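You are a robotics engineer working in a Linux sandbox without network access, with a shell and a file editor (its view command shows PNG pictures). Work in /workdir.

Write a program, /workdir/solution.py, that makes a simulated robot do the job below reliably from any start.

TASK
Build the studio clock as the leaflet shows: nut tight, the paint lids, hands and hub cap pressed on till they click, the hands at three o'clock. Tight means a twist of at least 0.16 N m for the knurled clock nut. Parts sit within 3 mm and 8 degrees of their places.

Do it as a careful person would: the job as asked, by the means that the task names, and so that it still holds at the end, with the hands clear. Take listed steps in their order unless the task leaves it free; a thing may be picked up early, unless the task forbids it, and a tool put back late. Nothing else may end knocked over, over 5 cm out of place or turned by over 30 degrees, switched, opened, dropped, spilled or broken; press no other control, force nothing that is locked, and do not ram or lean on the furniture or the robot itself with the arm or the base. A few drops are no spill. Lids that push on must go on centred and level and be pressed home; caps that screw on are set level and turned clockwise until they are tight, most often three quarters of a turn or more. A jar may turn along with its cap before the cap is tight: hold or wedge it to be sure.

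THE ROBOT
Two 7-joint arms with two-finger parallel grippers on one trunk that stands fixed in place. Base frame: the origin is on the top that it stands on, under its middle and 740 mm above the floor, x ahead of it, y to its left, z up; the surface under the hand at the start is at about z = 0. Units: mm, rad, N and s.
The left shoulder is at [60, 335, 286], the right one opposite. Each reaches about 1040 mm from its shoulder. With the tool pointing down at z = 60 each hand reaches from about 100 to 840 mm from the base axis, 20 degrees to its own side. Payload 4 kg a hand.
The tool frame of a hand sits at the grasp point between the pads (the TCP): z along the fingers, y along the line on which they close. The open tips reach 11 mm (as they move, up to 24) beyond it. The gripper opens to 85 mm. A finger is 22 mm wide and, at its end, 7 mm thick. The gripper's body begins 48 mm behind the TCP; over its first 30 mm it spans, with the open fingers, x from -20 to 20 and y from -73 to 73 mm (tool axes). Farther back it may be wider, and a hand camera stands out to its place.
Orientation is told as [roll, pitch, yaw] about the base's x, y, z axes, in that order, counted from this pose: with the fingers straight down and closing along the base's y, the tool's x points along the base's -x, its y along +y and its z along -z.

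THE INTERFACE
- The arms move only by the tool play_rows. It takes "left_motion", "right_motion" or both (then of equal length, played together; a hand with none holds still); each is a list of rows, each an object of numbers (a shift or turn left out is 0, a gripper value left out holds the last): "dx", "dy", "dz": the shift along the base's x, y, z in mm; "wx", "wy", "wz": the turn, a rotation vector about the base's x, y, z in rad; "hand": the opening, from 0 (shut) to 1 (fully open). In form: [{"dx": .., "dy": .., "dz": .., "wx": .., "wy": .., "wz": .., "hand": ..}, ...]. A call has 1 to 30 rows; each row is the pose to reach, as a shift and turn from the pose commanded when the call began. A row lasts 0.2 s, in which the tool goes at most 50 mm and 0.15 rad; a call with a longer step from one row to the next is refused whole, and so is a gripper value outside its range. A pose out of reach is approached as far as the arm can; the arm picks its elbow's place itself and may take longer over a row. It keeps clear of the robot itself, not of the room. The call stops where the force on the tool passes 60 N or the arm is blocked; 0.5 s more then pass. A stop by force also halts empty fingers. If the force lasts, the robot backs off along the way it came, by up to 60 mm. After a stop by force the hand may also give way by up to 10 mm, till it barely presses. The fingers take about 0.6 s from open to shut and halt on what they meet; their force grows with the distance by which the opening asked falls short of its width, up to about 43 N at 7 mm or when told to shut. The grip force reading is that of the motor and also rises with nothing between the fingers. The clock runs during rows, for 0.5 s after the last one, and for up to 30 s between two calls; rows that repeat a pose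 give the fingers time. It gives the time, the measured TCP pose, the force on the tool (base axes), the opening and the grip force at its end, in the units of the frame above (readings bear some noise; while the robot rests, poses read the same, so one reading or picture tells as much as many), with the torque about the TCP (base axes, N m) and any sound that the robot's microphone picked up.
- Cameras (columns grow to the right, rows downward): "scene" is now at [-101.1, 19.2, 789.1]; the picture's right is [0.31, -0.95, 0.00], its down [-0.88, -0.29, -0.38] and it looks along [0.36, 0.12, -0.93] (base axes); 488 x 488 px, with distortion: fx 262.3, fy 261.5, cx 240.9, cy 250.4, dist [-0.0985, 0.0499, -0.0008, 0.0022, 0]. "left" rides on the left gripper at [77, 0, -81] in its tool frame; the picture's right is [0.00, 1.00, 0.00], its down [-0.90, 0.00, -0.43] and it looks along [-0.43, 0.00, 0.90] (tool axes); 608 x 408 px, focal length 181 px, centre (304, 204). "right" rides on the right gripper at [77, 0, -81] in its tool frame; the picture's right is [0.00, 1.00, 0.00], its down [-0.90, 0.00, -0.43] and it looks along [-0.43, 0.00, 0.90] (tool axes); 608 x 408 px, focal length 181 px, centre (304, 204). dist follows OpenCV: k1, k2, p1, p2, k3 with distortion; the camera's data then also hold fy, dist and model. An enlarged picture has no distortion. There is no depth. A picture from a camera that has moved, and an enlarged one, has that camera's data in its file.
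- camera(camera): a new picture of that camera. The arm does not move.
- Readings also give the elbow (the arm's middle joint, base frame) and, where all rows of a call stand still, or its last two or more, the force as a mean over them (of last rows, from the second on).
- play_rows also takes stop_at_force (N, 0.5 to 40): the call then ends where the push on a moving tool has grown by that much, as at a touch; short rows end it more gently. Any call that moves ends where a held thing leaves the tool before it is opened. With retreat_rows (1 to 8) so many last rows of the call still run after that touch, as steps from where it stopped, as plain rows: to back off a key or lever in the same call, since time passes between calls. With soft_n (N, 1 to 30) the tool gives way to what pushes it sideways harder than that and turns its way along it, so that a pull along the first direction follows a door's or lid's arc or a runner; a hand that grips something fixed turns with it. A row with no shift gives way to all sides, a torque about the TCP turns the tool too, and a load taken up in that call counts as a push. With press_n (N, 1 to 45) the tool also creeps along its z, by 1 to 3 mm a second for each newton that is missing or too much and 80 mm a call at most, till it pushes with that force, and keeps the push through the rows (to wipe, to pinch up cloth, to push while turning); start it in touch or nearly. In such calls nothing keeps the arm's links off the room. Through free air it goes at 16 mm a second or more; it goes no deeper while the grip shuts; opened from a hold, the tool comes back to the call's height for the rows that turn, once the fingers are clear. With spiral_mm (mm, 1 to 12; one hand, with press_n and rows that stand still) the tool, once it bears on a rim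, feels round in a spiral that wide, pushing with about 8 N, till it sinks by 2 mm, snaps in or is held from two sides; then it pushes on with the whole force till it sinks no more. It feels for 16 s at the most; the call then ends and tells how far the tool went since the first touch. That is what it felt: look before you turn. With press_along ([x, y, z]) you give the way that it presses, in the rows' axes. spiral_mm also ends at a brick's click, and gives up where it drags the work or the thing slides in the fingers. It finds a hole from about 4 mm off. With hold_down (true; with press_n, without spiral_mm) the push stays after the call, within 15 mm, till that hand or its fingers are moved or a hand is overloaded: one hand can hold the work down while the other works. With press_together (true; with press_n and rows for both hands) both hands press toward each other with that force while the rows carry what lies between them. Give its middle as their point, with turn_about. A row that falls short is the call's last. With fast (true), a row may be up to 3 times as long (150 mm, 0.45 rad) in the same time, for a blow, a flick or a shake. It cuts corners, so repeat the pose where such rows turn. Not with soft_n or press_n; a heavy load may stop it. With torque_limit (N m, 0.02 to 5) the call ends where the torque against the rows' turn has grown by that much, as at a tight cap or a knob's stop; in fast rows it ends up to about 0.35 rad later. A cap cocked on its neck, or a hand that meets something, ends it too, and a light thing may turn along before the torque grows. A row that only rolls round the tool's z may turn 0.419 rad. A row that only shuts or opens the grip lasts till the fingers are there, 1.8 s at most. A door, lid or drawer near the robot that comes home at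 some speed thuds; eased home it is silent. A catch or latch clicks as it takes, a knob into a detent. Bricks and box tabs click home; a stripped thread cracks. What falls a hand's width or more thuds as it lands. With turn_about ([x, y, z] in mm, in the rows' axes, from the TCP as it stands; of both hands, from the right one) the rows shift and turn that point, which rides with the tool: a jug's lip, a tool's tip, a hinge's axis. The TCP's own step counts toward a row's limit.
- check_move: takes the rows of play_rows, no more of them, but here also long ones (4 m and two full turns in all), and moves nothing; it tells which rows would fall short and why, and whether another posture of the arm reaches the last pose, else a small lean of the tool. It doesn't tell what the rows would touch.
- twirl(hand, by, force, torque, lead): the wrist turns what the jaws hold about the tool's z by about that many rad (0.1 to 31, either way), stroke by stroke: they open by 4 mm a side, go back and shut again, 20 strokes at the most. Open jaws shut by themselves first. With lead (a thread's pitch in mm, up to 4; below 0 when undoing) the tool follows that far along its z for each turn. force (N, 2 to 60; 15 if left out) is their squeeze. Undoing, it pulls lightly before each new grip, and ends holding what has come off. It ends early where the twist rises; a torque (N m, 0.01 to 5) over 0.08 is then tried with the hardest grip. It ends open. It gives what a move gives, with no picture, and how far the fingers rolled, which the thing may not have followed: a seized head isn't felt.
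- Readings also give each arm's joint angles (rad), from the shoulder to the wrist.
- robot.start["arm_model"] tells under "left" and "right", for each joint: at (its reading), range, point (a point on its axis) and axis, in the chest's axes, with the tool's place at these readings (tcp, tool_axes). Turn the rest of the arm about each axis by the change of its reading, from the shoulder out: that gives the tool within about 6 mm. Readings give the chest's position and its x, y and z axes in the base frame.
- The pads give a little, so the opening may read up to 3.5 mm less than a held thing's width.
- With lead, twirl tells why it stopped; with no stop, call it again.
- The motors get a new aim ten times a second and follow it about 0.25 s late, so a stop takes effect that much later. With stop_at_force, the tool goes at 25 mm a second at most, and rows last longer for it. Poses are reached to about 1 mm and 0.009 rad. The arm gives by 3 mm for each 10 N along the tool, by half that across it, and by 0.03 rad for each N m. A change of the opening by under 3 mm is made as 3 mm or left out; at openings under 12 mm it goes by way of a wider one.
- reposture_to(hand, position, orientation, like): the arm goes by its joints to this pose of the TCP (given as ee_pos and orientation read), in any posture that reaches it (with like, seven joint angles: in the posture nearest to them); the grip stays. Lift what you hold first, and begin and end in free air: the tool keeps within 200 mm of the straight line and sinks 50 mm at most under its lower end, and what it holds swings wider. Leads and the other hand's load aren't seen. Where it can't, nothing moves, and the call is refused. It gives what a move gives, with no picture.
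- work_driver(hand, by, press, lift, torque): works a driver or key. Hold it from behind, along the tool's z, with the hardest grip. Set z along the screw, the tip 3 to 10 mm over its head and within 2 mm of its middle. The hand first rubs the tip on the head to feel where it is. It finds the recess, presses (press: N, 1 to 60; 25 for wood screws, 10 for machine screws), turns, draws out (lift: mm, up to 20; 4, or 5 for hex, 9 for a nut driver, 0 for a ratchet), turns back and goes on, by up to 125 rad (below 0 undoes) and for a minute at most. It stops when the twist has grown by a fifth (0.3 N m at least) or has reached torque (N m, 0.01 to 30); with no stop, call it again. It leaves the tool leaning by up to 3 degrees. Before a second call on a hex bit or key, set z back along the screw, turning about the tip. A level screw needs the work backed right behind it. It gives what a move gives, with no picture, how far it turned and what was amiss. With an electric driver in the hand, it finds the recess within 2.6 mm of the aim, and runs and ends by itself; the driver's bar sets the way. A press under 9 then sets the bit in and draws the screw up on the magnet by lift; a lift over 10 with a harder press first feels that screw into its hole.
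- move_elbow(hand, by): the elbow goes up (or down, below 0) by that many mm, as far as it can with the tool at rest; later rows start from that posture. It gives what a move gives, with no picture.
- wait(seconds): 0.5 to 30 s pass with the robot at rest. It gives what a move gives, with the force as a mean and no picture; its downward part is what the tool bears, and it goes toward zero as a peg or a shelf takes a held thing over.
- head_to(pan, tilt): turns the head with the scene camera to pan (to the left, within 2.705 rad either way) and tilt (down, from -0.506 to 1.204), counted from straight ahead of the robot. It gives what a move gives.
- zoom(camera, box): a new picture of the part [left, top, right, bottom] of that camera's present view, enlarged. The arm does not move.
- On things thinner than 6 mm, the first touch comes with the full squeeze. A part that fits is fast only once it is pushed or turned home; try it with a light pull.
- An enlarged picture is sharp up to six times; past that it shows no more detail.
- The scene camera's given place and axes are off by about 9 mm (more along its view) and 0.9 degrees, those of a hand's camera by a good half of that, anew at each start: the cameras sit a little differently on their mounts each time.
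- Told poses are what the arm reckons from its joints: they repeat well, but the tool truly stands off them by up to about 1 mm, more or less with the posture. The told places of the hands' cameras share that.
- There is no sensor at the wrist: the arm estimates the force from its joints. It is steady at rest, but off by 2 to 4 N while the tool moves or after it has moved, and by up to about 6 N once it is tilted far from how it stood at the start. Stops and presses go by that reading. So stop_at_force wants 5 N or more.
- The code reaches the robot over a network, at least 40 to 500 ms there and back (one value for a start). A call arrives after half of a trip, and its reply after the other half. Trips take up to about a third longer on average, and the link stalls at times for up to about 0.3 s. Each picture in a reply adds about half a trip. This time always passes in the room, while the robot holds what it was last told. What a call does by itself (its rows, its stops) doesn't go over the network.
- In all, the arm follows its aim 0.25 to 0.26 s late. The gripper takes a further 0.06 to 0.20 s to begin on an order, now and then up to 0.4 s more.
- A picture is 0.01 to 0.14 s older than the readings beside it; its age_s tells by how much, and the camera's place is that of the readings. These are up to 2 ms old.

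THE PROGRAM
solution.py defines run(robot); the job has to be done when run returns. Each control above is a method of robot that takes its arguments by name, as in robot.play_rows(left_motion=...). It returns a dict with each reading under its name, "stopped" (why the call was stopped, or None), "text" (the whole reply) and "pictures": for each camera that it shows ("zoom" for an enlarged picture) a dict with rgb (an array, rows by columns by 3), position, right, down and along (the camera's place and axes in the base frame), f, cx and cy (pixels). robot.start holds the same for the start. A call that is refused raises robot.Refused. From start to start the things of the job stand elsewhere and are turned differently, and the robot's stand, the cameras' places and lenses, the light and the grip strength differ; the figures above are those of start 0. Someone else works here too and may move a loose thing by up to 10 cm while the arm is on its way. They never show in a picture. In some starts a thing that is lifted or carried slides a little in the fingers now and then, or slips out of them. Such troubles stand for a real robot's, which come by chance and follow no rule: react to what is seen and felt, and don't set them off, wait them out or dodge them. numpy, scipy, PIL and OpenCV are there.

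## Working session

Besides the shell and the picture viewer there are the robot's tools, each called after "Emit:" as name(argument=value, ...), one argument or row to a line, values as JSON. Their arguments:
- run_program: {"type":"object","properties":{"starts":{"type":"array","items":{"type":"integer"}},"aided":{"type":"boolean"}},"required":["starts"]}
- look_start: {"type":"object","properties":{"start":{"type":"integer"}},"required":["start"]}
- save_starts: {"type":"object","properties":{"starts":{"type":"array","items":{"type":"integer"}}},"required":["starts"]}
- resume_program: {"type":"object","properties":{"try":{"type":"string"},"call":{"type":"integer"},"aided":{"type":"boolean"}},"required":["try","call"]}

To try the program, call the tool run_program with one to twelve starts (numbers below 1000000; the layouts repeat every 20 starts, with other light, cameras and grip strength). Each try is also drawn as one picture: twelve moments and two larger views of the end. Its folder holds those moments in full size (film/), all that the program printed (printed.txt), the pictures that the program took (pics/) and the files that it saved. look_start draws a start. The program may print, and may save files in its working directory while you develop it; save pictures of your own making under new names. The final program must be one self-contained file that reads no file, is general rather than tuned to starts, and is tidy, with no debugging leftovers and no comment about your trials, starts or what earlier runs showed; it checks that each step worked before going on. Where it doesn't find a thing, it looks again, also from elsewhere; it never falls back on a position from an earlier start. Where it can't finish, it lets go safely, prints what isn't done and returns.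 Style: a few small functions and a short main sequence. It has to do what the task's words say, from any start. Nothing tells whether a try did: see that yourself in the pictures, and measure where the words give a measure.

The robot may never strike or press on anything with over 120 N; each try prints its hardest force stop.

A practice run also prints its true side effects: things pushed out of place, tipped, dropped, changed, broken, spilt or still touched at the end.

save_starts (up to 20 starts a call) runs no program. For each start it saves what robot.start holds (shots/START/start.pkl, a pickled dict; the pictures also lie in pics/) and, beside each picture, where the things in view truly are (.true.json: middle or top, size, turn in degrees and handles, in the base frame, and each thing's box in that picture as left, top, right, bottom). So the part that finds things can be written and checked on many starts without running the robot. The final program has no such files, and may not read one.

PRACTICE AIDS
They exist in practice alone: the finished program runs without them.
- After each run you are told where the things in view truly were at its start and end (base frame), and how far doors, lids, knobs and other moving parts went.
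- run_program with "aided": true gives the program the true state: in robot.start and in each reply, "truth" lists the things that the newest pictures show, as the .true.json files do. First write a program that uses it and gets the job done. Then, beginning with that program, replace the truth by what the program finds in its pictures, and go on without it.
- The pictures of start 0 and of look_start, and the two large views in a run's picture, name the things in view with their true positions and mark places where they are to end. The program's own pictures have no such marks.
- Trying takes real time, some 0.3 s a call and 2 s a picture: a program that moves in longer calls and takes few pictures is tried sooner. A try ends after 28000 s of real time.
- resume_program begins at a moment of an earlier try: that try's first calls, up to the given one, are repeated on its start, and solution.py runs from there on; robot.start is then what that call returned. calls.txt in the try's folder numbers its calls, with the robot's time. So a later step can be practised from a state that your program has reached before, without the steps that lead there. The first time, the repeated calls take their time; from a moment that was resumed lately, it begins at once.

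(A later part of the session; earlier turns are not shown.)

```bash
cd /workdir && cat src/10_geometry.py src/15_parts.py src/18_kit.py src/20_vision.py src/25_finding.py; cat dev/trace.py; cat lg.sh rs.sh build.sh
```

```text
"""Builds the studio clock. Units: mm, rad, N. Poses are 4 x 4 matrices in the base frame."""
import itertools
from dataclasses import dataclass, replace
from functools import cached_property

import cv2
import numpy as np
from scipy.ndimage import binary_opening, distance_transform_edt, map_coordinates
from scipy.optimize import least_squares
from scipy.spatial.transform import Rotation

PI = np.pi


class Trouble(Exception):
    """A step did not work."""


# ---------------------------------------------------------------- poses

def pose(x=0.0, y=0.0, z=0.0, yaw=0.0, pitch=0.0, roll=0.0):
    (a, b, c), (p, q, r) = np.cos([yaw, pitch, roll]).tolist(), np.sin([yaw, pitch, roll]).tolist()
    return np.array([[a * b, a * q * r - p * c, a * q * c + p * r, x],
                     [p * b, p * q * r + a * c, p * q * c - a * r, y],
                     [-q, b * r, b * c, z], [0, 0, 0, 1]], float)


def nudge(step):
    """The pose that a shift and a rotation vector make."""
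    frame = pose(*step[:3])
    frame[:3, :3] = Rotation.from_rotvec(step[3:6]).as_matrix()
    return frame


def apply(frame, points):
    return np.asarray(points, float) @ frame[:3, :3].T + frame[:3, 3]


def xy(frame):
    return frame[:2, 3]


def heading(frame):
    return np.arctan2(frame[1, 0], frame[0, 0])


def lean(frame):
    return np.arccos(min(frame[2, 2], 1.0))


def wrap(angle):
    return (angle + PI) % (2 * PI) - PI


def length(vectors):
    return np.linalg.norm(vectors, axis=-1)


def direction(angle):
    return np.stack([np.cos(angle), np.sin(angle)], -1)


# ---------------------------------------------------------------- shapes

def circle(radius, z, centre=(0.0, 0.0), count=48):
    points = centre + radius * direction(np.arange(count) * 2 * PI / count)
    return np.c_[points, np.full(count, z)]


def turned(*profile):
    """A convex solid of revolution from (radius, z) pairs."""
    return np.vstack([circle(radius, z) for radius, z in profile])


def box(xs, ys, zs):
    return np.array([(x, y, z) for x in xs for y in ys for z in zs], float)


def rod(z, *profile):
    """A convex round rod along x from (radius, x) pairs."""
    return turned(*profile)[:, [2, 0, 1]] + [0, 0, z]


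class Shape:
    """What shows of a thing: convex solids (later ones in front), rims (with the sign of their step in
    brightness), the two ends of bores that one sees through, and solids that only hide."""

    def __init__(self, solids=(), rims=(), bores=(), hidden=()):
        self.solids, self.rims, self.bores, self.hidden = list(solids), list(rims), list(bores), list(hidden)
        self.points = np.vstack(self.solids + [rim for rim, _ in self.rims])
        self.size = max(length(self.points[:, :2]))


def clock_hand(hub, bore, reach):
    """A clock hand that points along x."""
    shank = rod(2.6, (2, -18.3), (2.6, -6), (2.8, reach - 9), (2, reach - 4.5), (0.2, reach))
    return Shape([shank, turned((hub, 0), (hub, 7.3), (hub - 0.5, 7.8))], [(circle(bore, 7.8), 0)])


def ring(outer, inner, height):
    return Shape([turned((outer, 0), (outer, height))], bores=[(circle(inner, 0), circle(inner, height))])


# The clock's frame: x toward three o'clock, y toward twelve, the origin under the shaft.
POCKET_SIDE = [(28.8, -28.8), (28.8, -13.05), (46.1, -13.05), (46.1, 13.05), (28.8, 13.05), (28.8, 28.8), (9.8, 28.8), (9.8, 40)]
POCKET = np.array([(x, y, 20) for x, y in POCKET_SIDE] + [(-x, y, 20) for x, y in POCKET_SIDE[::-1]])
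PINS = [(36, 45), (-36, 45)]
WELLS = {hour: 80 * direction(PI / 2 - hour * PI / 6) for hour in range(1, 13)}
SHAFT = [turned((4.9, 16), (4.9, 37), (3.9, 39)), turned((3.0, 39), (3.0, 47), (2.4, 48)),
         turned((1.7, 48), (1.7, 60), (0.8, 62))]

BACK = Shape([turned((100, 0), (100, 20))], [(POCKET, 1)])
MOVEMENT = Shape([box((-8.5, 8.5), (27, 38.5), (0, 15.2)), box((-27.6, 27.6), (-27.6, 27.6), (0, 15.6))] + SHAFT,
                 [(circle(3, 16, (0, 33.5)), -1)])
PALETTE = Shape(rims=[(circle(12.35, 8, well), 1) for well in WELLS.values()]
                + [(circle(3.1, 8, pin), 1) for pin in PINS] + [(circle(4.8, 8), 1)])
GASKET, WASHER = ring(12.6, 5.35, 2), ring(10.6, 5.35, 1.3)
NUT = Shape(rims=[(circle(10.2, 10), 0), (circle(5.2, 10), 1)])
LID = Shape([turned((11.3, 0), (11.7, 3), (11.8, 15.8), (11.2, 17))], [(circle(10.35, 17), 0)])
HOUR_HAND, MINUTE_HAND = clock_hand(7.8, 3.2, 48), clock_hand(6.8, 1.95, 65)
CAP = Shape([turned((6.2, 0), (6.4, 8.9), (3.5, 11.5))])
# ---------------------------------------------------------------- the kit

def angles(count):
    return np.arange(count) * 2 * PI / count


@dataclass(eq=False)
class Part:
    name: str
    shape: Shape
    marks: list
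    seat: np.ndarray            # its place in the clock's frame
    width: float = 0.0          # between the pads
    gape: float = 0.0           # the opening that lets it go
    tip: float = 0.0            # how high above its foot the finger tips end
    squeeze: float = 0.0        # the opening asked while it is held
    middle: tuple = (0, 0, 5)   # the point between the pads, before the turn of the grip
    grips: tuple = tuple(angles(24))
    grounds: tuple = (0, 8)     # the heights at which it may lie, the likeliest first
    yaws: int = 1               # how many turns to try when looking for it
    keyed: bool = False         # whether its turn matters


def lid(colour, hour):
    return Part(colour + " lid", LID, lid_marks(colour), pose(*WELLS[hour], 24.2), 23.3, 30, 9, middle=(0, 0, 13))


back = Part("back", BACK, BACK_MARKS, pose(), grounds=(0,), keyed=True)
movement = Part("movement", MOVEMENT, MOVEMENT_MARKS, pose(z=4), 55, 64, grips=(PI / 2, -PI / 2), yaws=24, keyed=True)
gasket = Part("gasket", GASKET, GASKET_MARKS, pose(z=20), 22.5, 36, -4.5, 22, (0, 0, 1), (0, PI), (16, 8, 0))
palette = Part("palette", PALETTE, PALETTE_MARKS, pose(z=21.5), 66, 73, -4.5, 0, (69.3, 0, 5), tuple(angles(12)[3:10]), (29.5, 0), 36, True)
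washer = Part("washer", WASHER, WASHER_MARKS, pose(z=29.7), 22.4, 32, -3.5, 18, (0, 0, 1), (0, PI), (16, 8, 0))
nut = Part("nut", NUT, NUT_MARKS, pose(z=30.7), 21.5, 29, 1.5, grounds=(8, 0))
lids = [lid(colour, hour) for colour, hour in zip(
    "pink red orange yellow green teal blue purple white grey black brown".split(), (3, 2, 1, 12, 7, 6, 5, 4, 11, 10, 9, 8))]
hour_hand = Part("hour hand", HOUR_HAND, hand_marks("red rubber", 48), pose(z=43.7), 16.3, 24, 1.7,
                 grips=(0, PI), grounds=(8, 0), yaws=72, keyed=True)
minute_hand = Part("minute hand", MINUTE_HAND, hand_marks("blue", 65), pose(z=52.3, yaw=PI / 2), 14.3, 22, 1.7,
                   grips=(0, PI), grounds=(8, 0), yaws=72, keyed=True)
cap = Part("hub cap", CAP, CAP_MARKS, pose(z=60.5), 13.3, 21, 1.7)
STEPS = [movement, gasket, palette, washer, nut, *lids, hour_hand, minute_hand, cap]


def face(built):
    """What shows of the clock once these parts are on it."""
    if palette not in built:
        return BACK
    top = 28.8 if nut in built else 29.6
    return Shape([apply(part.seat, turned((12.35, 4.6), (11.8, 15.3), (11.2, 16.5))) for part in lids if part in built],
                 [(circle(12.35, top, xy(part.seat)), 1) for part in lids if part not in built]
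                 + [(circle(3.1, top, pin), 1) for pin in PINS])


# ---------------------------------------------------------------- pictures

class View:
    """A picture with its camera; mount is the camera's true pose relative to the told one."""

    def __init__(self, picture, mount=np.eye(4)):
        self.rgb = np.asarray(picture["rgb"], np.float32)
        self.focal, self.middle = picture["f"], np.array([picture["cx"], picture["cy"]])
        self.told = pose(*picture["position"])
        axes = np.array([picture["right"], picture["down"], picture["along"]]).T
        self.told[:3, :3] = Rotation.from_matrix(axes).as_matrix()
        self.camera = self.told @ mount
        self.blockers = []
        self.blurs = {}

    def project(self, points):
        local = (points - self.camera[:3, 3]) @ self.camera[:3, :3]
        return self.middle + self.focal * local[..., :2] / np.maximum(local[..., 2:], 1.0)

    def on_level(self, pixels, z):
        """Where the rays of these pixels meet a level plane."""
        flat = (np.asarray(pixels, float) - self.middle) / self.focal
        rays = np.concatenate([flat, np.ones_like(flat[..., :1])], -1) @ self.camera[:3, :3].T
        return self.camera[:3, 3] + rays * (z - self.camera[2, 3]) / np.minimum(rays[..., 2:], -0.05)

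    def scale(self, point):
        """Pixels for a millimetre at that point."""
        return self.focal / max((point - self.camera[:3, 3]) @ self.camera[:3, 2], 1.0)

    def shows(self, pixels, margin=3):
        return np.all((pixels > margin) & (pixels < np.array(self.rgb.shape[1::-1]) - 1 - margin), -1)

    def sample(self, pixels, blur=1.0):
        if blur not in self.blurs:
            self.blurs[blur] = cv2.GaussianBlur(self.rgb, (0, 0), blur)
        grid = np.clip(pixels, -9, 999).astype(np.float32)
        return cv2.remap(self.blurs[blur], grid, None, cv2.INTER_LINEAR, borderMode=cv2.BORDER_REPLICATE)

    @cached_property
    def labels(self):
        return colour_labels(self.rgb)

    def has(self, colours, points):
        """Which points have one of these colours; a half where they are out of sight."""
        pixels = self.project(points)
        columns, rows = np.moveaxis(np.clip(pixels + 0.5, 0, np.array(self.labels.shape[::-1]) - 1).astype(int), -1, 0)
        return np.where(self.shows(pixels, 0), among(colours)[self.labels[rows, columns]], 0.5)

    def hull(self, points):
        return cv2.convexHull(self.project(points).astype(np.float32), returnPoints=False)[:, 0]

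    def contour(self, points):
        return cv2.convexHull(self.project(points).astype(np.float32))[:, 0]


def spread(view, frame, loop, spacing):
    """Points spaced evenly along a closed line in the picture, with its outward normals there."""
    loop = np.vstack([loop, loop[:1]])
    pixels = view.project(apply(frame, loop))
    steps = np.diff(pixels, axis=0)
    run = np.r_[0, np.cumsum(length(steps))]
    at = np.linspace(0, run[-1], int(np.clip(run[-1] / spacing, 10, 90)), endpoint=False) + 1e-3
    points = np.stack([np.interp(at, run, column) for column in loop.T], 1)
    along = steps[np.clip(np.searchsorted(run, at) - 1, 0, len(steps) - 1)]
    sense = np.sign(np.sum(pixels[:-1, 0] * pixels[1:, 1] - pixels[1:, 0] * pixels[:-1, 1]))
    return points, sense * along[:, ::-1] * [1, -1] / np.maximum(length(along)[:, None], 1e-9)


def inside(pixels, hull, margin):
    """Which pixels lie within a hull that is widened by the margin."""
    result = np.all((pixels > hull.min(0) - margin) & (pixels < hull.max(0) + margin), 1)
    result[result] = [cv2.pointPolygonTest(hull, tuple(pixel), True) > -margin for pixel in pixels[result]]
    return result


def outline(view, shape, frame):
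    """The edges of a shape that should be in sight: own points, normals in the picture, signs of the step."""
    solids = [apply(frame, solid) for solid in shape.solids]
    hulls = [view.contour(solid) for solid in solids]
    lines = [(solid[view.hull(solids[i])], 0, hulls[i + 1:], None) for i, solid in enumerate(shape.solids)]
    lines += [(rim, sign, [], None) for rim, sign in shape.rims]
    lines += [(ends[i], 0, [], view.contour(apply(frame, ends[1 - i]))) for ends in shape.bores for i in (0, 1)]
    blockers = [view.contour(solid) for solid in view.blockers + [apply(frame, solid) for solid in shape.hidden]]
    found = []
    for loop, sign, covers, window in lines:
        points, normals = spread(view, frame, loop, 6.0)
        pixels = view.project(apply(frame, points))
        seen = view.shows(pixels, 6) & (window is None or inside(pixels, window, 0.3))
        for hull in covers + blockers:
            seen &= ~inside(pixels, hull, 3)
        found.append((points[seen], normals[seen], np.full(seen.sum(), sign)))
    return [np.concatenate(column) for column in zip(*found)]


def contrast(inner, outer, signs):
    """Strength of a colour step, relative to the brightness; none where its sign is wrong."""
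    step = outer - inner
    strength = length(step) / (length(outer + inner) / 2 + 90)
    return np.where(signs * step.sum(-1) < 0, 0.0, strength)


def search(view, shape, frame, reach, turn=0.0):
    """The level shift and turn, within reach, that lays the outline best on the picture's edges."""
    scale = view.scale(frame[:3, 3])
    size = shape.size
    step = max(reach / 8, 1.5 / scale)
    while True:
        blur = round(max(1.0, 0.6 * step * scale), 1)
        ticks = np.arange(-np.ceil(reach / step), np.ceil(reach / step) + 1) * step
        shifts = box(ticks, ticks, [0])
        turns = np.ceil(turn * size / step / 1.5)
        best = (-1.0, frame)
        for angle in np.linspace(-turn, turn, 2 * int(turns) + 1):
            trial = frame @ pose(yaw=angle)
            points, normals, signs = outline(view, shape, trial)
            if len(points) < 8:
                continue
            pixels = view.project(apply(trial, points) + shifts[:, None])
            steps = contrast(view.sample(pixels - blur * normals, blur), view.sample(pixels + blur * normals, blur), signs)
            scores = np.mean(steps / (steps + 0.08), 1)
            if scores.max() > best[0]:
                best = (scores.max(), pose(*shifts[scores.argmax()]) @ trial)
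        frame = best[1]
        if step * scale < 2.5:
            return frame
        reach, turn, step = 1.5 * step, min(turn, 2 * step / size), step / 2.5


def edges(view, shape, frame, reach):
    """For each point of the outline, the strongest edge within reach (pixels) along its normal."""
    points, normals, signs = outline(view, shape, frame)
    if len(points) < 8:
        return points, normals, normals, np.zeros(len(points), bool)
    pixels = view.project(apply(frame, points))
    offsets = np.arange(-reach - 1.5, reach + 1.6, 0.5)
    colours = view.sample(pixels[:, None] + normals[:, None] * offsets[:, None])
    steps = length(colours[:, 4:] - colours[:, :-4]) * (contrast(colours[:, :-4], colours[:, 4:], signs[:, None]) > 0)
    rows, peak = np.arange(len(points)), np.clip(steps.argmax(1), 1, steps.shape[1] - 2)
    before, top, after = (steps[rows, peak + k] for k in (-1, 0, 1))
    fine = offsets[peak + 2] + 0.25 * (before - after) / np.minimum(before - 2 * top + after, -1e-6)
    return points, normals, pixels + normals * fine[:, None], (top >= np.maximum(before, after)) & (top > 7)


def adjust(views, shape, place, slack, reaches=(5, 3, 2.5)):
    """Fits numbers, each known to within its slack, to the edges; place turns them into the shape's pose.

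    Gives the numbers and the share of the outline that lies on edges."""
    def misses(numbers):
        frame = place(numbers * slack)
        return np.concatenate([np.sum((view.project(apply(frame, points[found])) - pixels[found]) * normals[found], 1)
                               for view, (points, normals, pixels, found) in zip(views, matches)])

    def costs(numbers):
        miss = misses(numbers)
        return np.r_[np.sign(miss) * np.sqrt(np.log1p((3 * miss / reach) ** 2)) / 2, numbers]

    numbers = np.zeros(len(slack))
    for reach in reaches:
        frame = place(numbers * slack)
        matches = [edges(view, shape, frame, reach) for view in views]
        numbers = least_squares(costs, numbers, x_scale="jac", max_nfev=15).x
    return numbers * slack, np.sum(np.abs(misses(numbers)) < 1.3) / max(sum(len(m[0]) for m in matches), 25)


def locate(view, shape, guess, reach, turn=0.0, rise=0.0, tip=0.0):
    """The pose of a shape near a guess, and the share of its outline that the picture confirms."""
    frame = search(view, shape, guess, reach, turn)
    slack = np.array([3, 3, rise, tip, tip, min(turn, 0.1)])
    numbers, share = adjust([view], shape, lambda numbers: frame @ nudge(numbers), slack)
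    return frame @ nudge(numbers), share


def calibrate(views, shape, frames):
    """The camera's mount with which all views show the shape in one place, that place, and the share confirmed."""
    def place(numbers):
        for view in views:
            view.camera = view.told @ mount @ nudge(numbers[:6])
        return middle @ pose(numbers[6], numbers[7], 0, numbers[8])

    def costs(numbers):
        points = apply(place(numbers * slack), shape.points)
        return np.concatenate([(view.project(points) - pixels).ravel() / 10 for view, pixels in zip(views, seen)] + [numbers])

    seen = [view.project(apply(frame, shape.points)) for view, frame in zip(views, frames)]
    mount, middle = np.linalg.inv(views[0].told) @ views[0].camera, pose(*xy(frames[0]), 0, heading(frames[0]))
    slack = np.array([6, 6, 6, 0.012, 0.012, 0.012, 20, 20, 0.1])
    numbers = least_squares(costs, np.zeros(9)).x * slack
    mount, middle = mount @ nudge(numbers[:6]), place(numbers)
    numbers, share = adjust(views, shape, place, slack / 2)
    return mount @ nudge(numbers[:6]), place(numbers), share


def spot(view, marks, ground, yaws):
    """Level poses at which a thing's marks fit the picture, each with its score, the best first."""
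    colours, points = marks[0]
    size = max(length(points[:, :2]).max() for _, points in marks)
    stride = int(np.clip(size * view.focal / view.camera[2, 3] / 16, 1, 12))
    pixels = np.argwhere(among(colours)[view.labels[::stride, ::stride]])[:, ::-1] * stride
    anchors = view.on_level(pixels, ground + points[0, 2])
    anchors = anchors[length(anchors - view.camera[:3, 3]) < 1400]
    trials = []
    for yaw in yaws:
        turn = pose(yaw=yaw)
        places = anchors - apply(turn, points[0])
        scores = np.ones(len(places))
        for names, marked in marks:
            scores = scores * view.has(names, places[:, None] + apply(turn, marked)).mean(1)
            places, scores = places[scores > 0.15], scores[scores > 0.15]
        trials.append(np.c_[places, np.full(len(places), yaw), scores])
    trials, found = np.vstack(trials), []
    while len(trials) and len(found) < 3:
        best = trials[trials[:, 4].argmax()]
        near = length(trials[:, :2] - best[:2]) < size
        alike = trials[near & (trials[:, 4] > 0.9 * best[4]) & (trials[:, 3] == best[3])]
        found.append((best[4], pose(*alike.mean(0)[:4])))
        trials = trials[~near]
    return found


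# ---------------------------------------------------------------- finding things

@dataclass
class Sighting:
    score: float
    frame: np.ndarray
    view: View


def fit(view, marks, frame):
    return np.prod([view.has(colours, apply(frame, points)).mean() for colours, points in marks])


def pin_holes(view, frame):
    """How much darker a palette in this pose is where its pin holes should be."""
    tones = [view.sample(view.project(apply(frame, [circle(radius, 8, pin, 12) for pin in PINS]))).mean() for radius in (2.4, 7)]
    return 1 - tones[0] / tones[1]


def right_way_round(view, frame):
    """The palette's wells look the same at every hour; its outline and its pin holes tell the turn."""
    trials = [frame @ pose(yaw=yaw) for yaw in angles(12)]
    return max(trials, key=lambda trial: pin_holes(view, trial) + fit(view, palette.marks, trial))


def sightings(view, part, ground):
    """Where a picture may show the part, judged by its colours and its outline."""
    found = []
    for score, frame in spot(view, part.marks, ground, angles(part.yaws)):
        turn = PI if part in (back, movement) else 0.2 * part.keyed
        frame, share = locate(view, part.shape, frame, 3 + part.shape.size / 8, turn, rise=4)
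        if part is palette:
            frame = right_way_round(view, frame)
        found.append(Sighting(score * (1 + share) / 2, frame, view))
    return found


def likeliest(found, near):
    """The best of some sightings; those near the given pose count for more."""
    return max(found, key=lambda seen: seen.score - length(xy(seen.frame) - xy(near)) / 3000, default=None)


def at_level(view, frame, z):
    """The level pose at this height that looks the same from the camera."""
    return pose(*view.on_level(view.project(frame[:3, 3]), z), heading(frame))


def crossing(views, frames):
    """The point nearest to the lines of sight to these poses."""
    rays = [frame[:3, 3] - view.camera[:3, 3] for view, frame in zip(views, frames)]
    across = [np.eye(3) - np.outer(ray, ray) / (ray @ ray) for ray in rays]
    return np.linalg.solve(sum(across), sum(matrix @ frame[:3, 3] for matrix, frame in zip(across, frames)))


class Table:
    """Where the top was seen to be bare, and where the leaflets and the wall stand."""
    CELL = 8.0
    GRID = np.stack(np.meshgrid(np.arange(-160, 960, CELL), np.arange(-1200, 1600, CELL), [0.0], indexing="ij"), -1)[:, :, 0]

    def __init__(self, views, low):
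        seen = np.any([view.has("table", self.GRID) == 1 for view in views], 0)
        self.bare = cv2.medianBlur(seen.astype(np.uint8), 3) > 0
        self.wall = np.percentile(self.GRID[self.bare][:, 0], 99.5)
        tall = ~self.bare & (self.GRID[..., 0] > LANE + 70)
        for frame in low:
            tall &= length(self.GRID[..., :2] - xy(frame)) > 125
        self.from_tall = distance_transform_edt(~binary_opening(tall, np.ones((7, 18)))) * self.CELL

    def read(self, chart, points):
        cells = (points[..., :2] - self.GRID[0, 0, :2]) / self.CELL
        return map_coordinates(chart, np.moveaxis(cells, -1, 0), order=1, mode="nearest")

    def room(self, points, taken, spared=()):
        """How far the points are from all that lies on the top; taken and spared are (spot, radius) pairs."""
        bare = self.bare.copy()
        for discs, value in ((spared, True), (taken, False)):
            for middle, radius in discs:
                bare[length(self.GRID[..., :2] - middle) < radius] = value
        return self.read(distance_transform_edt(bare) * self.CELL, points)

    def clearance(self, points):
        """How far points in the air are from the wall and from the leaflets, which lean back."""
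        return np.minimum(self.read(self.from_tall, points - 0.55 * points[:, 2:] * [1, 0, 0]), self.wall - points[:, 0])




# ======== development tracing (not part of the final program)
import PIL.Image, functools, time, pickle, traceback
np.set_printoptions(precision=2, suppress=True, linewidth=200)
_log = open('log.txt', 'w'); _n = [0]; _depth = [0]; _calls = [0]; _B = [None]
def fmt(a): return np.array2string(np.asarray(a, float), precision=2, suppress_small=True, separator=' ').replace('  ', ' ').replace('  ', ' ')
def pf(T): return 'None' if T is None else fmt(np.r_[T[:3, 3], np.degrees(heading(T)), np.degrees(lean(T))])
def LOG(*a): print(' ' * _depth[0], *a, file=_log, flush=True)
def shot(view, shape, frame, tag):
    im = np.clip(view.rgb, 0, 255).astype(np.uint8).copy()
    pts, n, pix, found = edges(view, shape, frame, 2.5); p = view.project(apply(frame, pts))
    for q, e, f in zip(p, pix, found):
        cv2.circle(im, (int(q[0] * 16), int(q[1] * 16)), 20, (0, 255, 255) if f and length(q - e) < 1.3 else (255, 0, 0), -1, cv2.LINE_AA, 4)
    _n[0] += 1; cv2.putText(im, tag, (4, 400), 0, .7, (255, 255, 0), 2); PIL.Image.fromarray(im).save(f'v{_n[0]:03d}.jpg', quality=85); return _n[0]
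_locate = locate
def locate(view, shape, guess, *a, **k):
    import sys
    who = sys._getframe(1).f_code.co_name; f, s = _locate(view, shape, guess, *a, **k)
    if who != 'sightings': LOG(f'loc {who} v{shot(view, shape, f, who)} s{s:.2f}', pf(f), 'd', fmt(f[:3, 3] - guess[:3, 3]), f'{np.degrees(wrap(heading(f) - heading(guess))):.1f}')
    return f, s
def _wrap(name, show=None, owner=None):
    f = getattr(owner, name) if owner else globals()[name]
    @functools.wraps(f)
    def g(*a, **k):
        tag = ' '.join(x.name if isinstance(x, Part) else x.side if isinstance(x, Arm) else '' for x in a).strip()
        if not show: LOG(f'{name} {tag} #{_calls[0]} t{max(A.reply["time_s"] for A in _B[0].arms):.0f}')
        _depth[0] += 1
        try: r = f(*a, **k)
        except Trouble as e:
            if not getattr(e, 'told', 0): e.told = 1; LOG('!! TROUBLE', e); print(f'#{_calls[0]}', str(e)[:70])
            raise
        finally: _depth[0] -= 1
        if show:
            t = show(a, r)
            if t: LOG(name, t)
        return r
    setattr(owner, name, g) if owner else globals().__setitem__(name, g)
def _snd(A): return ' | '.join(l[:200] for l in A.reply['text'].split('\n') if not l.startswith(('time_s', 'left_', 'right_', 'chest', 'head', 'truth')) and 'joints allow' not in l)
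def _st(A): return f"{fmt(stance_of(A.now, A.stance[3]))} F{fmt(A.reply[A.side + '_contact_force'])} o{A.opening} {_snd(A)}"
for n in 'mount fetch_and_fit recover take hover inspect set_down face_clock insert tamp'.split(): _wrap(n)
for n in 'survey calibrate sight_shaft find_clock'.split(): _wrap(n, owner=Bench)
_wrap('choose', lambda a, r: f'{r.cost:.1f} {r.arm.side} {fmt(r.pick)} {fmt(r.put)} spare {pf(r.spare)}')
_wrap('refind', lambda a, r: f'{r} {a[0].seen[a[2]].score:.2f} {pf(a[0].seen[a[2]].frame)}')
_wrap('crossing', lambda a, r: fmt(r)); _wrap('best_clock_pose', lambda a, r: pf(a[0].clock) + ' -> ' + pf(r)); _wrap('twist', lambda a, r: f'{r:.2f} yaw {a[0].stance[3]:.2f}')
_wrap('calibrate', lambda a, r: f'{fmt(r[0][:3, 3])} {pf(r[1])} {r[2]:.2f}')
_wrap('lower', lambda a, r: f'{r:.1f} ' + _st(a[0]), Arm); _wrap('press', lambda a, r: f'{a[1]} {r} ' + _st(a[0]), Arm)
_wrap('grip', lambda a, r: f'{a[1]:.0f} -> {_st(a[0])}', Arm)
_wrap('move', lambda a, r: f'{r} {_st(a[0])} q{fmt(a[0].joints)}' if r or 'heard' in _snd(a[0]) else '', Arm)
_wrap('reaches', lambda a, r: '' if r else 'NO ' + _last[0]['text'][:300], Arm); _wrap('swing', lambda a, r: f'{a[0].side} {fmt(a[1])}', Arm)
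_wrap('survey', lambda a, r: ' '.join(f'{p.name.split()[0]} {s.score:.2f}{fmt(xy(s.frame).round())}' for p, s in a[0].seen.items()) + f' wall {a[0].table.wall}', Bench)
_wrap('sight_shaft', lambda a, r: fmt(a[0].shaft), Bench)
_wrap('seek_clock', lambda a, r: f'{r} {pf(a[0].clock)}', Bench)
_last = [None]; _Bench = Bench.__init__
def _init(self, robot): _Bench(self, robot); _B[0] = self
Bench.__init__ = _init
class _Robot:
    def __init__(self, robot): self.r = robot; self.start = robot.start; self.Refused = robot.Refused
    def __getattr__(self, name):
        def g(**k):
            _calls[0] += 1; _last[0] = getattr(self.r, name)(**k); return _last[0]
        return g
def _dump(B):
    def vw(v): return dict(png=cv2.imencode('.png', v.rgb.astype(np.uint8))[1], d={k: x for k, x in v.__dict__.items() if k in ('focal', 'middle', 'told', 'camera', 'blockers')})
    views = {id(s.view): vw(s.view) for s in B.seen.values() if s.view is not None}
    D = dict(arms=[{k: x for k, x in A.__dict__.items() if k not in ('robot', 'reply')} for A in B.arms], views=views,
             seen={p.name: (s.score, s.frame, id(s.view)) for p, s in B.seen.items()}, built=[p.name for p in B.built], table=B.table.__dict__,
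             rest={k: x for k, x in B.__dict__.items() if k not in ('robot', 'arms', 'seen', 'built', 'table', 'doubts', 'arm')}, calls=_calls[0], arm=B.arms.index(B.arm))
    pickle.dump(D, open(f'state{_calls[0]}.pkl', 'wb'))
def _load(B, path):
    D = pickle.load(open(path, 'rb')); P = {p.name: p for p in STEPS}; V = {}
    for k, v in D['views'].items():
        V[k] = View.__new__(View); V[k].__dict__.update(v['d'], blurs={}, rgb=cv2.imdecode(v['png'], 1).astype(np.float32))
    for A, d in zip(B.arms, D['arms']): A.__dict__.update(d)
    B.__dict__.update(D['rest']); B.seen = {P[n]: Sighting(s, f, V.get(v)) for n, (s, f, v) in D['seen'].items()}; B.built = [P[n] for n in D['built']]
    B.table = Table.__new__(Table); B.table.__dict__.update(D['table']); _calls[0] = D['calls']; B.arm = B.arms[D.get('arm', 0)]
_mount = mount
def mount(B, part): _dump(B); return _mount(B, part)
_prepare = prepare
def prepare(B): _load(B, RESUME) if 'RESUME' in globals() else _prepare(B)
_run = run
def run(robot):
    t = time.process_time()
    try: _run(_Robot(robot))
    except Exception as e: LOG(traceback.format_exc()); print('CRASH', ''.join(traceback.format_exception(e)[-1 if isinstance(e, Trouble) else -3:])[-400:])
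    print('built', len(_B[0].built), f'cpu {time.process_time() - t:.0f}')
#!/bin/bash
# lg.sh RUN [from pattern] [max lines]: the log of a run from the first match on
cd /workdir; sed -n "/${2:-mount}/,\$p" runs/$1/log.txt | grep -v "^ *\(File\|try\|~\|raise\|swing\|Trace\)" | sed 's/; the commanded pose is now the measured one//; s/\. /  /g; s/  */ /g' | cut -c1-${4:-190} | head -${3:-200}
#!/bin/bash
# rs.sh RUN CALL : builds solution.py to resume from runs/RUN/stateCALL.pkl
cd /workdir; echo "RESUME = '/workdir/runs/$1/state$2.pkl'" > tmp/resume.py; shift; shift; ./build.sh dev/trace.py tmp/resume.py "$@"
#!/bin/bash
# build.sh [extra dev files]: concatenates the sources into solution.py
cd /workdir; cat src/*.py "$@" > solution.py
```

```bash
cd /workdir && ./lg.sh 044_start2 "mount gasket" 60 200
```

```text
 mount gasket #79 t187
 fetch_and_fit gasket #79 t187
 choose 0.2 right [240.84 40.22 11.61 -3.14 0 ] [289.74 257.16 15.58 -1.48 0 ] spare None
 refind True 1.00 [239.39 39.57 18.05 -0.11 0 ]
 choose 0.1 right [239.39 39.57 13.55 -3.14 0 ] [289.74 257.16 15.58 -1.48 0 ] spare None
 take gasket #83 t192
 loc measure v18 s0.60 [239.82 39.66 15.98 -0.11 0 ] d [ 0.43 0.09 -2.08] 0.0
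 crossing [239.39 39.62 15.24]
 lower 0.3 [239.15 39.25 11.08 -3.15 0 ] F[-1.3 1.7 0.3] o41.2 
 grip 22 -> [239.15 39.35 11.38 -3.15 0 ] F[-1.3 1.7 0.6] o22.0 
 hover right gasket #88 t201
 loc check_hold v19 s0.39 [289.08 257.64 79.73 95.18 0.11] d [-0.7 0.15 -0 ] 0.0
 loc sight_clock v20 s1.00 [289.75 256.4 -0.01 140.44 0.04] d [ 0.3 -0.08 -0.08] 0.1
 insert right gasket #92 t207
 lower -0.1 [290.3 257.15 41.08 -1.48 0 ] F[-1.3 -1 1.5] o26.8 
 press 18 None [290.21 257.24 20.05 -1.49 0.01] F[-0.1 -0.4 2.4] o22.0 stopped in row 11 (right hand): the held thing left the tool
 grip 36 -> [290.11 257.14 19.75 -1.49 0.01] F[ 0 -0.9 0.2] o36.4 
 tamp right #96 t218
 move stopped in row 13 (right hand): the force on the tool changed by as much as was asked; the commanded pose now lies on the row's line, as far along as the tool got [289.75 256.8 45.2 -1.48 0 ] F[
 move stopped in row 5 (right hand): the force on the tool changed by as much as was asked; the commanded pose now lies on the row's line, as far along as the tool got [290.75 257.4 41.9 -1.48 0 ] F[-
 move stopped in row 4 (right hand): the force on the tool changed by as much as was asked; the commanded pose now lies on the row's line, as far along as the tool got [290.55 257.5 41.9 -1.48 0 ] F[ 
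 lower 8.9 [290.55 257.5 41.9 -1.48 0 ] F[ 0 -1.1 1.3] o13.6 stopped in row 4 (right hand): the force on the tool changed by as much as was asked; the commanded pose now lies on the row's line, as far
 press 18 None [290.6 257.96 27.29 -1.48 0 ] F[-0.3 -0.6 12.7] o13.6 
 !! TROUBLE the gasket is not down on the movement
 recover gasket #102 t231
 grip 36 -> [289.72 258.22 27.06 -1.48 -0 ] F[-0.6 1.3 1.5] o36.4 
 move fell short [288.69 254.97 81.75 -1.48 -0.01] F[-0.8 -0.7 0 ] o36.4 q[ 0.98 1.01 -0.55 1 0.48 1.25 0.2 ]
 find_clock #104 t234
 loc seek_clock v21 s0.99 [292.24 255.46 0.25 140.38 0 ] d [-0.56 2.1 0.25] 140.4
 loc seek_clock v22 s0.17 [344.31 334.16 0.17 -8.17 0 ] d [-15.54 -18.94 0.17] -8.2
 loc seek_clock v23 s0.17 [ 257.6 351.06 -0.09 -127.57 0 ] d [ 12.22 -20.46 -0.09] -127.6
 seek_clock True [292.24 255.46 0.25 140.38 0 ]
 fetch_and_fit gasket #109 t248
 find_clock #109 t248
 loc seek_clock v24 s1.00 [292.56 255.28 0.2 139.93 0 ] d [0.58 1.25 0.2 ] 139.9
 loc seek_clock v25 s0.14 [354.98 343.22 -0.02 100.24 0 ] d [-18.32 -0.44 -0.02] 100.2
 loc seek_clock v26 s0.16 [240.23 340.16 -0.1 62.44 0 ] d [ 12.99 -15.1 -0.1 ] 62.4
 seek_clock True [292.56 255.28 0.2 139.93 0 ]
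 survey #111 t250
 survey washer 1.00[291 40.] nut 0.98[338 40.] palette 1.00[296 550.] minute 0.90[432 63.] hour 0.87[387 5.] pink 0.83[366 -50.] brown 0.83[114 -41.] teal 0.80[270 -39.] purple 0.84[ 259 -176.] black 
 choose 10.1 right [569.84 170 12.88 -2.71 0.1 ] [292.93 256.4 15.7 -1.75 0.1 ] spare None
 refind False 0.23 [ 569.44 169.81 17.38 -154.99 0 ]
 !! TROUBLE the gasket is not where it was
 recover gasket #137 t295
 find_clock #138 t296
 loc seek_clock v27 s1.00 [292.18 255.29 0.21 140.05 0 ] d [0.44 1.44 0.21] 140.0
 loc seek_clock v28 s0.15 [ 340.43 360.41 0.07 -144.62 0 ] d [-19.41 7.73 0.07] -144.6
 loc seek_clock v29 s0.19 [ 258.12 355.6 0.07 -120.99 0 ] d [ 12.68 -15.16 0.07] -121.0
 seek_clock True [292.18 255.29 0.21 140.05 0 ]
 fetch_and_fit gasket #143 t312
 find_clock #143 t312
 loc seek_clock v30 s1.00 [292.33 255.33 0.37 140.12 0 ] d [2.43 1.37 0.37] 140.1
 loc seek_clock v31 s0.16 [338.59 339.15 -0.23 155.74 0 ] d [-14.5 -20.17 -0.23] 155.7
 loc seek_clock v32 s0.17 [ 260.3 352.29 0.21 -128.58 0 ] d [ 14.92 -18.54 0.21] -128.6
 seek_clock True [292.33 255.33 0.37 140.12 0 ]
 survey #145 t313
 survey washer 1.00[291 40.] nut 0.98[338 40.] palette 0.96[296 550.] hour 0.87[387 5.] minute 0.84[432 63.] brown 0.85[114 -41.] black 0.86[ 399 -123.] teal 0.82[269 -39.] pink 0.82[366 -50.] purple 
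 choose 0.8 right [380.97 46.45 11.18 -3.07 0 ] [292.62 256 15.87 -1.48 0 ] spare None
 refind False 0.20 [ 380.97 46.45 15.68 -175.88 0 ]
 !! TROUBLE the gasket is not where it was
```

```bash
cd /workdir && for s in 1 4 6 7; do echo "== $s"; ./lg.sh 044_start$s "insert right gasket\|insert left gasket" 12 170 | grep -v "^ move stopped"; done
```

```text
== 1
 insert right gasket #210 t458
 lower -0.3 [227.86 161.62 40.37 -1.49 -0 ] F[ 0.6 -1.9 0 ] o26.4 
 press 18 None [228.15 162.64 19.38 -1.48 0 ] F[ 0.7 -1.7 16.7] o24.4 
 grip 36 -> [228 162.3 19.2 -1.49 0 ] F[ 0.1 -1.2 -0.2] o36.4 
 tamp right #214 t468
 move fell short [227.91 158.5 72.97 -1.49 -0.01] F[-0.3 -2.1 -0.4] o36.8 q[ 1 0.76 -0.41 1.52 0.34 0.94 0.14]
 lower 11.3 [227.96 162.11 44.26 -1.48 -0 ] F[ 2.7 -1.4 1.5] o13.6 stopped in row 3 (right hand): the force on the tool changed by as much as was asked; the commanded pos
 press 18 None [228.02 161.86 28.38 -1.49 0 ] F[ 2.9 -3 12.6] o13.6 
 !! TROUBLE the gasket is not down on the movement
 recover gasket #220 t481
== 4
 insert right gasket #95 t214
 lower -0.5 [292.83 301.93 39.97 -1.51 -0 ] F[-1.1 -0.8 1.1] o26.8 
 press 18 None [292.53 303.72 20.1 -1.5 -0.02] F[-2.4 0 12.9] o26.4 
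 grip 36 -> [292.43 303.52 19.9 -1.5 -0.02] F[-1.8 0.3 2.5] o36.4 
 tamp right #99 t224
 move fell short [292.31 298.88 73.3 -1.51 -0.01] F[-0.2 1.3 0.4] o36.4 q[ 1.04 1.14 -0.61 0.74 0.56 1.38 0.19]
 lower 10.9 [292.63 302.6 43.9 -1.51 0 ] F[-1.4 -1.6 3.6] o14.4 stopped in row 3 (right hand): the force on the tool changed by as much as was asked; the commanded pose n
 press 18 None [292.78 302.88 43.16 -1.51 0 ] F[-1.2 -1.5 16.8] o14.4 
 !! TROUBLE the gasket is not down on the movement
 recover gasket #105 t237
== 6
 insert right gasket #92 t208
 lower -0.4 [240.47 214.82 39.8 -1.65 0.01] F[ 1.1 1.3 -0.6] o26.6 
 press 18 None [240.62 216.66 19.6 -1.65 0.02] F[ 2.2 -2.5 16.3] o26.3 
 grip 36 -> [240.54 216.21 19.62 -1.65 0.02] F[ 2 0.5 -0.2] o36.0 
 tamp right #96 t217
 move fell short [239.23 211.47 71.58 -1.65 -0 ] F[ 1.1 1.1 -1.4] o36.0 q[ 0.96 0.89 -0.56 1.31 0.47 1.07 -0.08]
 lower 10.2 [240.17 216.11 43.2 -1.66 0.01] F[ 2.1 1.4 -0.7] o14.0 stopped in row 4 (right hand): the force on the tool changed by as much as was asked; the commanded pos
 press 18 None [239.9 216.13 34.25 -1.66 0.01] F[ 1.5 1.6 13.5] o14.0 
 !! TROUBLE the gasket is not down on the movement
 recover gasket #102 t229
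== 7
 insert right gasket #91 t233
 lower 0.3 [265.95 280.14 41.18 -1.65 0 ] F[-0.1 0.6 0.6] o26.9 
 press 18 None [266.96 282.12 19.87 -1.65 -0 ] F[-0.7 0.1 16.5] o26.4 
 grip 36 -> [266.61 281.6 19.76 -1.65 -0 ] F[-0.7 1.1 0.5] o36.4 
 tamp right #95 t244
 move fell short [265.13 276.42 69.77 -1.66 -0.01] F[-1.4 -0.4 -0.8] o36.4 q[ 1.03 1.06 -0.56 0.94 0.5 1.27 -0.02]
 lower 12.4 [267.16 279.6 45.36 -1.65 0 ] F[ 0.6 -1.8 0.7] o14.5 stopped in row 4 (right hand): the force on the tool changed by as much as was asked; the commanded pose 
 press 18 None [267.12 279.77 32.91 -1.65 -0.02] F[ 1.5 0.9 12 ] o14.8 
 !! TROUBLE the gasket is not down on the movement
 recover gasket #101 t258
```

```bash
cd /workdir && ./lg.sh 044_start1 "calibrate" 110 170 | grep -v "loc seek_clock.* s0.[012]"; 
```

```text
 calibrate left back #2 t2
 loc glimpse v1 s1.00 [231.14 161.92 -0 -10.47 0.3 ] d [ 0.03 -0.02 -0.03] -0.0
 loc glimpse v2 s0.99 [229.15 163.19 -0.19 -10.61 0.08] d [ 0.01 -0.01 0.01] 0.0
 loc glimpse v3 s0.99 [227.14 162.36 -0.12 -10.5 0.41] d [ 0.03 -0.07 0.03] 0.0
 loc glimpse v4 s1.00 [227.15 159.88 -0.41 -10.46 0.58] d [ 0.05 -0.04 0.01] 0.0
 loc glimpse v5 s0.99 [229.11 159.08 -0.42 -10.4 0.68] d [-0.13 0.09 0.15] 0.2
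 calibrate [-0.01 -2.02 -1 ] [229.05 161.12 0 -10.45 0 ] 0.98
 calibrate right back #16 t45
 loc glimpse v6 s0.98 [226.55 168.22 -1.29 -9.88 0.26] d [-0.03 -0 0.03] -0.0
 loc glimpse v7 s0.99 [233.27 165.86 -1.5 -9.76 0.15] d [ 0.01 0 -0.02] -0.0
 loc glimpse v8 s0.97 [234.54 158.94 -1.27 -9.72 0.22] d [-0.04 -0.02 -0.04] 0.0
 loc glimpse v9 s0.99 [229.24 154.87 -1.51 -9.74 0.24] d [-0.01 0.02 0.02] 0.0
 loc glimpse v10 s0.98 [222.96 157.97 -1.27 -9.84 0.29] d [ 0.02 -0.01 0.04] -0.0
 calibrate [-5.84 -1.88 -2.29] [228.4 161.53 0 -9.82 0 ] 0.99
 survey #31 t90
 survey washer 1.00[279 -43.] gasket 0.98[229 -41.] palette 1.00[352 465.] nut 0.94[328 -18.] hour 0.92[372 -50.] black 0.93[ 370 -226.] teal 0.89[ 249 -130.] brown 0.85[
 mount movement #53 t142
 fetch_and_fit movement #53 t142
 choose 0.4 right [ 535.98 -339.41 -3.66 -0.38 0 ] [228.4 161.53 4 -1.74 0 ] spare None
 refind True 0.90 [ 535.02 -338.9 -0.31 68.32 0 ]
 choose 0.3 right [ 535.02 -338.9 -0.31 -0.38 0 ] [228.4 161.53 4 -1.74 0 ] spare None
 take movement #60 t164
 loc measure v11 s0.71 [ 535.63 -338.75 -0.97 68.37 0 ] d [ 0.62 0.15 -0.66] 0.0
 crossing [ 535.07 -338.75 0.01]
 lower -0.2 [ 535.4 -338.25 -0.21 -0.38 -0 ] F[ 0.1 -0.4 0.9] o69.2 
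 grip 0 -> [ 535.62 -338.21 0.09 -0.38 -0 ] F[ 0.1 -0.5 1 ] o56.0 
 hover right movement #66 t179
 move stopped in row 11 (right hand): the held thing left the tool [ 329.93 -304.5 89.97 -0.47 -0 ] F[-0.9 -3 0.3] o0.0 heard: thud | stopped in row 11 (right hand): the 
 !! TROUBLE the right arm was stopped: stopped in row 11 (right hand): the held thing left the tool
 recover movement #67 t182
 find_clock #68 t183
 loc seek_clock v12 s0.99 [231.24 161.32 0.17 -10.13 0 ] d [-1.27 -0.83 0.17] -10.1
 seek_clock True [231.24 161.32 0.17 -10.13 0 ]
 fetch_and_fit movement #72 t196
 find_clock #72 t196
 loc seek_clock v15 s0.99 [231.29 161.43 0.18 -10.12 0 ] d [-0.53 -1.01 0.18] -10.1
 seek_clock True [231.29 161.43 0.18 -10.12 0 ]
 survey #74 t198
 survey gasket 1.00[229 -41.] washer 1.00[279 -43.] palette 1.00[352 465.] nut 0.94[328 -18.] hour 0.91[371 -51.] teal 0.91[ 249 -130.] black 0.93[ 370 -226.] brown 0.88[
 choose 1.8 right [ 368.83 -343.02 -2.3 -0.12 0 ] [231.29 161.43 4.18 -1.75 0 ] spare None
 refind True 0.68 [ 368.67 -342.4 -0.39 83.17 0 ]
 choose 1.7 right [ 368.67 -342.4 -0.39 -0.12 0 ] [231.29 161.43 4.18 -1.75 0 ] spare None
 take movement #100 t255
 loc measure v18 s0.81 [ 369.34 -341.8 -0.92 83.25 0 ] d [ 0.66 0.59 -0.53] 0.1
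 crossing [ 368.7 -342.1 0.22]
 lower 0.2 [ 368.68 -341.63 0.45 -0.12 0.01] F[-0.1 -0.4 1.3] o69.2 
 grip 0 -> [ 368.68 -341.63 0.65 -0.12 0.01] F[-0.2 0 1.5] o56.0 
 hover right movement #105 t268
 loc check_hold v19 s0.37 [232.12 164.83 75.92 -14.39 0.36] d [0.29 3.54 0 ] -4.6
 loc sight_clock v20 s1.00 [228.08 161.52 0.04 -9.81 0.17] d [-3.21 0.09 -0.14] 0.3
 insert right movement #109 t274
 move stopped in row 15 (right hand): the force on the tool changed by as much as was asked; the commanded pose now lies on the row's line, as far along as the tool got [
 move stopped in row 3 (right hand): the force on the tool changed by as much as was asked; the commanded pose now lies on the row's line, as far along as the tool got [2
 lower 20.9 [229.18 158.38 25.33 -1.66 0.02] F[ 0 -0.2 0.4] o56.0 stopped in row 3 (right hand): the force on the tool changed by as much as was asked; the commanded pose
 move stopped in row 4 (right hand): the force on the tool changed by as much as was asked; the commanded pose now lies on the row's line, as far along as the tool got [2
 move stopped in row 3 (right hand): the force on the tool changed by as much as was asked; the commanded pose now lies on the row's line, as far along as the tool got [2
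 lower 21.1 [229.23 157.83 25.45 -1.66 0.01] F[ 1.7 -0.3 0.1] o56.0 stopped in row 3 (right hand): the force on the tool changed by as much as was asked; the commanded po
 move stopped in row 4 (right hand): the force on the tool changed by as much as was asked; the commanded pose now lies on the row's line, as far along as the tool got [2
 move stopped in row 3 (right hand): the force on the tool changed by as much as was asked; the commanded pose now lies on the row's line, as far along as the tool got [2
 lower 21.5 [227.57 158.97 25.92 -1.66 0.01] F[ 0 -0.5 0.5] o56.0 stopped in row 3 (right hand): the force on the tool changed by as much as was asked; the commanded pose
 move stopped in row 4 (right hand): the force on the tool changed by as much as was asked; the commanded pose now lies on the row's line, as far along as the tool got [2
 move stopped in row 3 (right hand): the force on the tool changed by as much as was asked; the commanded pose now lies on the row's line, as far along as the tool got [2
 lower 20.9 [228.77 157.37 25.32 -1.66 0.01] F[ 0 -2.1 -0.6] o56.0 stopped in row 3 (right hand): the force on the tool changed by as much as was asked; the commanded pos
 move stopped in row 4 (right hand): the force on the tool changed by as much as was asked; the commanded pose now lies on the row's line, as far along as the tool got [2
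 move stopped in row 3 (right hand): the force on the tool changed by as much as was asked; the commanded pose now lies on the row's line, as far along as the tool got [2
 lower 21.3 [227.94 159.43 25.71 -1.66 0.02] F[-0.1 -1.5 0.9] o56.0 stopped in row 3 (right hand): the force on the tool changed by as much as was asked; the commanded po
 move stopped in row 4 (right hand): the force on the tool changed by as much as was asked; the commanded pose now lies on the row's line, as far along as the tool got [2
 move stopped in row 3 (right hand): the force on the tool changed by as much as was asked; the commanded pose now lies on the row's line, as far along as the tool got [2
 lower 21.4 [227.51 158.1 25.77 -1.66 0.01] F[ 0.8 -2.1 0.8] o56.0 stopped in row 3 (right hand): the force on the tool changed by as much as was asked; the commanded pos
 move stopped in row 4 (right hand): the force on the tool changed by as much as was asked; the commanded pose now lies on the row's line, as far along as the tool got [2
 move stopped in row 3 (right hand): the force on the tool changed by as much as was asked; the commanded pose now lies on the row's line, as far along as the tool got [2
 lower 20.8 [230.08 157.89 25.16 -1.66 0 ] F[-0.4 -1.4 0.2] o56.0 stopped in row 3 (right hand): the force on the tool changed by as much as was asked; the commanded pose
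 move stopped in row 4 (right hand): the force on the tool changed by as much as was asked; the commanded pose now lies on the row's line, as far along as the tool got [2
 move stopped in row 3 (right hand): the force on the tool changed by as much as was asked; the commanded pose now lies on the row's line, as far along as the tool got [2
 lower 20.9 [226.03 159.31 25.32 -1.66 0.02] F[ 0.6 -1.8 0.5] o56.0 stopped in row 3 (right hand): the force on the tool changed by as much as was asked; the commanded po
 move stopped in row 4 (right hand): the force on the tool changed by as much as was asked; the commanded pose now lies on the row's line, as far along as the tool got [2
 move stopped in row 3 (right hand): the force on the tool changed by as much as was asked; the commanded pose now lies on the row's line, as far along as the tool got [2
 lower 20.8 [229.14 156.71 25.2 -1.67 0.01] F[ 0.5 -1.1 0.2] o56.0 stopped in row 3 (right hand): the force on the tool changed by as much as was asked; the commanded pos
 move stopped in row 4 (right hand): the force on the tool changed by as much as was asked; the commanded pose now lies on the row's line, as far along as the tool got [2
 move stopped in row 3 (right hand): the force on the tool changed by as much as was asked; the commanded pose now lies on the row's line, as far along as the tool got [2
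 lower 21.0 [228.12 160.54 25.39 -1.66 0.01] F[-1.4 -1.5 -0.4] o56.0 stopped in row 3 (right hand): the force on the tool changed by as much as was asked; the commanded p
 move stopped in row 4 (right hand): the force on the tool changed by as much as was asked; the commanded pose now lies on the row's line, as far along as the tool got [2
 move stopped in row 3 (right hand): the force on the tool changed by as much as was asked; the commanded pose now lies on the row's line, as far along as the tool got [2
 lower 20.8 [228.23 155.56 25.18 -1.67 0.01] F[ 0.4 -0.8 0.6] o56.0 stopped in row 3 (right hand): the force on the tool changed by as much as was asked; the commanded po
 move stopped in row 4 (right hand): the force on the tool changed by as much as was asked; the commanded pose now lies on the row's line, as far along as the tool got [2
 move stopped in row 3 (right hand): the force on the tool changed by as much as was asked; the commanded pose now lies on the row's line, as far along as the tool got [2
 lower 20.9 [229.12 160.12 25.3 -1.66 0.01] F[-1.4 -1.4 0.9] o56.0 stopped in row 3 (right hand): the force on the tool changed by as much as was asked; the commanded pos
 move stopped in row 4 (right hand): the force on the tool changed by as much as was asked; the commanded pose now lies on the row's line, as far along as the tool got [2
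 move stopped in row 3 (right hand): the force on the tool changed by as much as was asked; the commanded pose now lies on the row's line, as far along as the tool got [2
 lower 20.7 [226.23 157.63 25.05 -1.66 0.01] F[-1.3 -0.1 1 ] o56.0 stopped in row 3 (right hand): the force on the tool changed by as much as was asked; the commanded pos
 !! TROUBLE the movement does not go in
 recover movement #161 t353
 set_down right movement #161 t353
 move stopped in row 5 (right hand): the force on the tool changed by as much as was asked; the commanded pose now lies on the row's line, as far along as the tool got [ 
 move stopped in row 2 (right hand): the force on the tool changed by as much as was asked; the commanded pose now lies on the row's line, as far along as the tool got [ 
 lower 3.2 [ 372.51 -340.94 3.91 -0.04 0.01] F[-0.1 -1 -1.2] o56.0 stopped in row 2 (right hand): the force on the tool changed by as much as was asked; the commanded pos
 grip 64 -> [ 372.51 -340.94 3.81 -0.04 0.01] F[ 0.1 -1.2 -1.4] o64.0 
 find_clock #167 t366
 loc seek_clock v21 s1.00 [231.05 161.65 0.25 -9.93 0 ] d [ 0.23 -0.19 0.25] -9.9
 seek_clock True [231.05 161.65 0.25 -9.93 0 ]
 fetch_and_fit movement #171 t380
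 choose 2.1 right [ 369.03 -341.1 3.51 -0.12 0 ] [231.05 161.65 4.28 -1.74 -0 ] spare None
 refind True 0.73 [ 372.45 -340.97 -0.25 87.96 0 ]
 choose 2.1 right [ 372.45 -340.97 -0.25 -0.04 0 ] [231.05 161.65 4.25 -1.74 0 ] spare None
```

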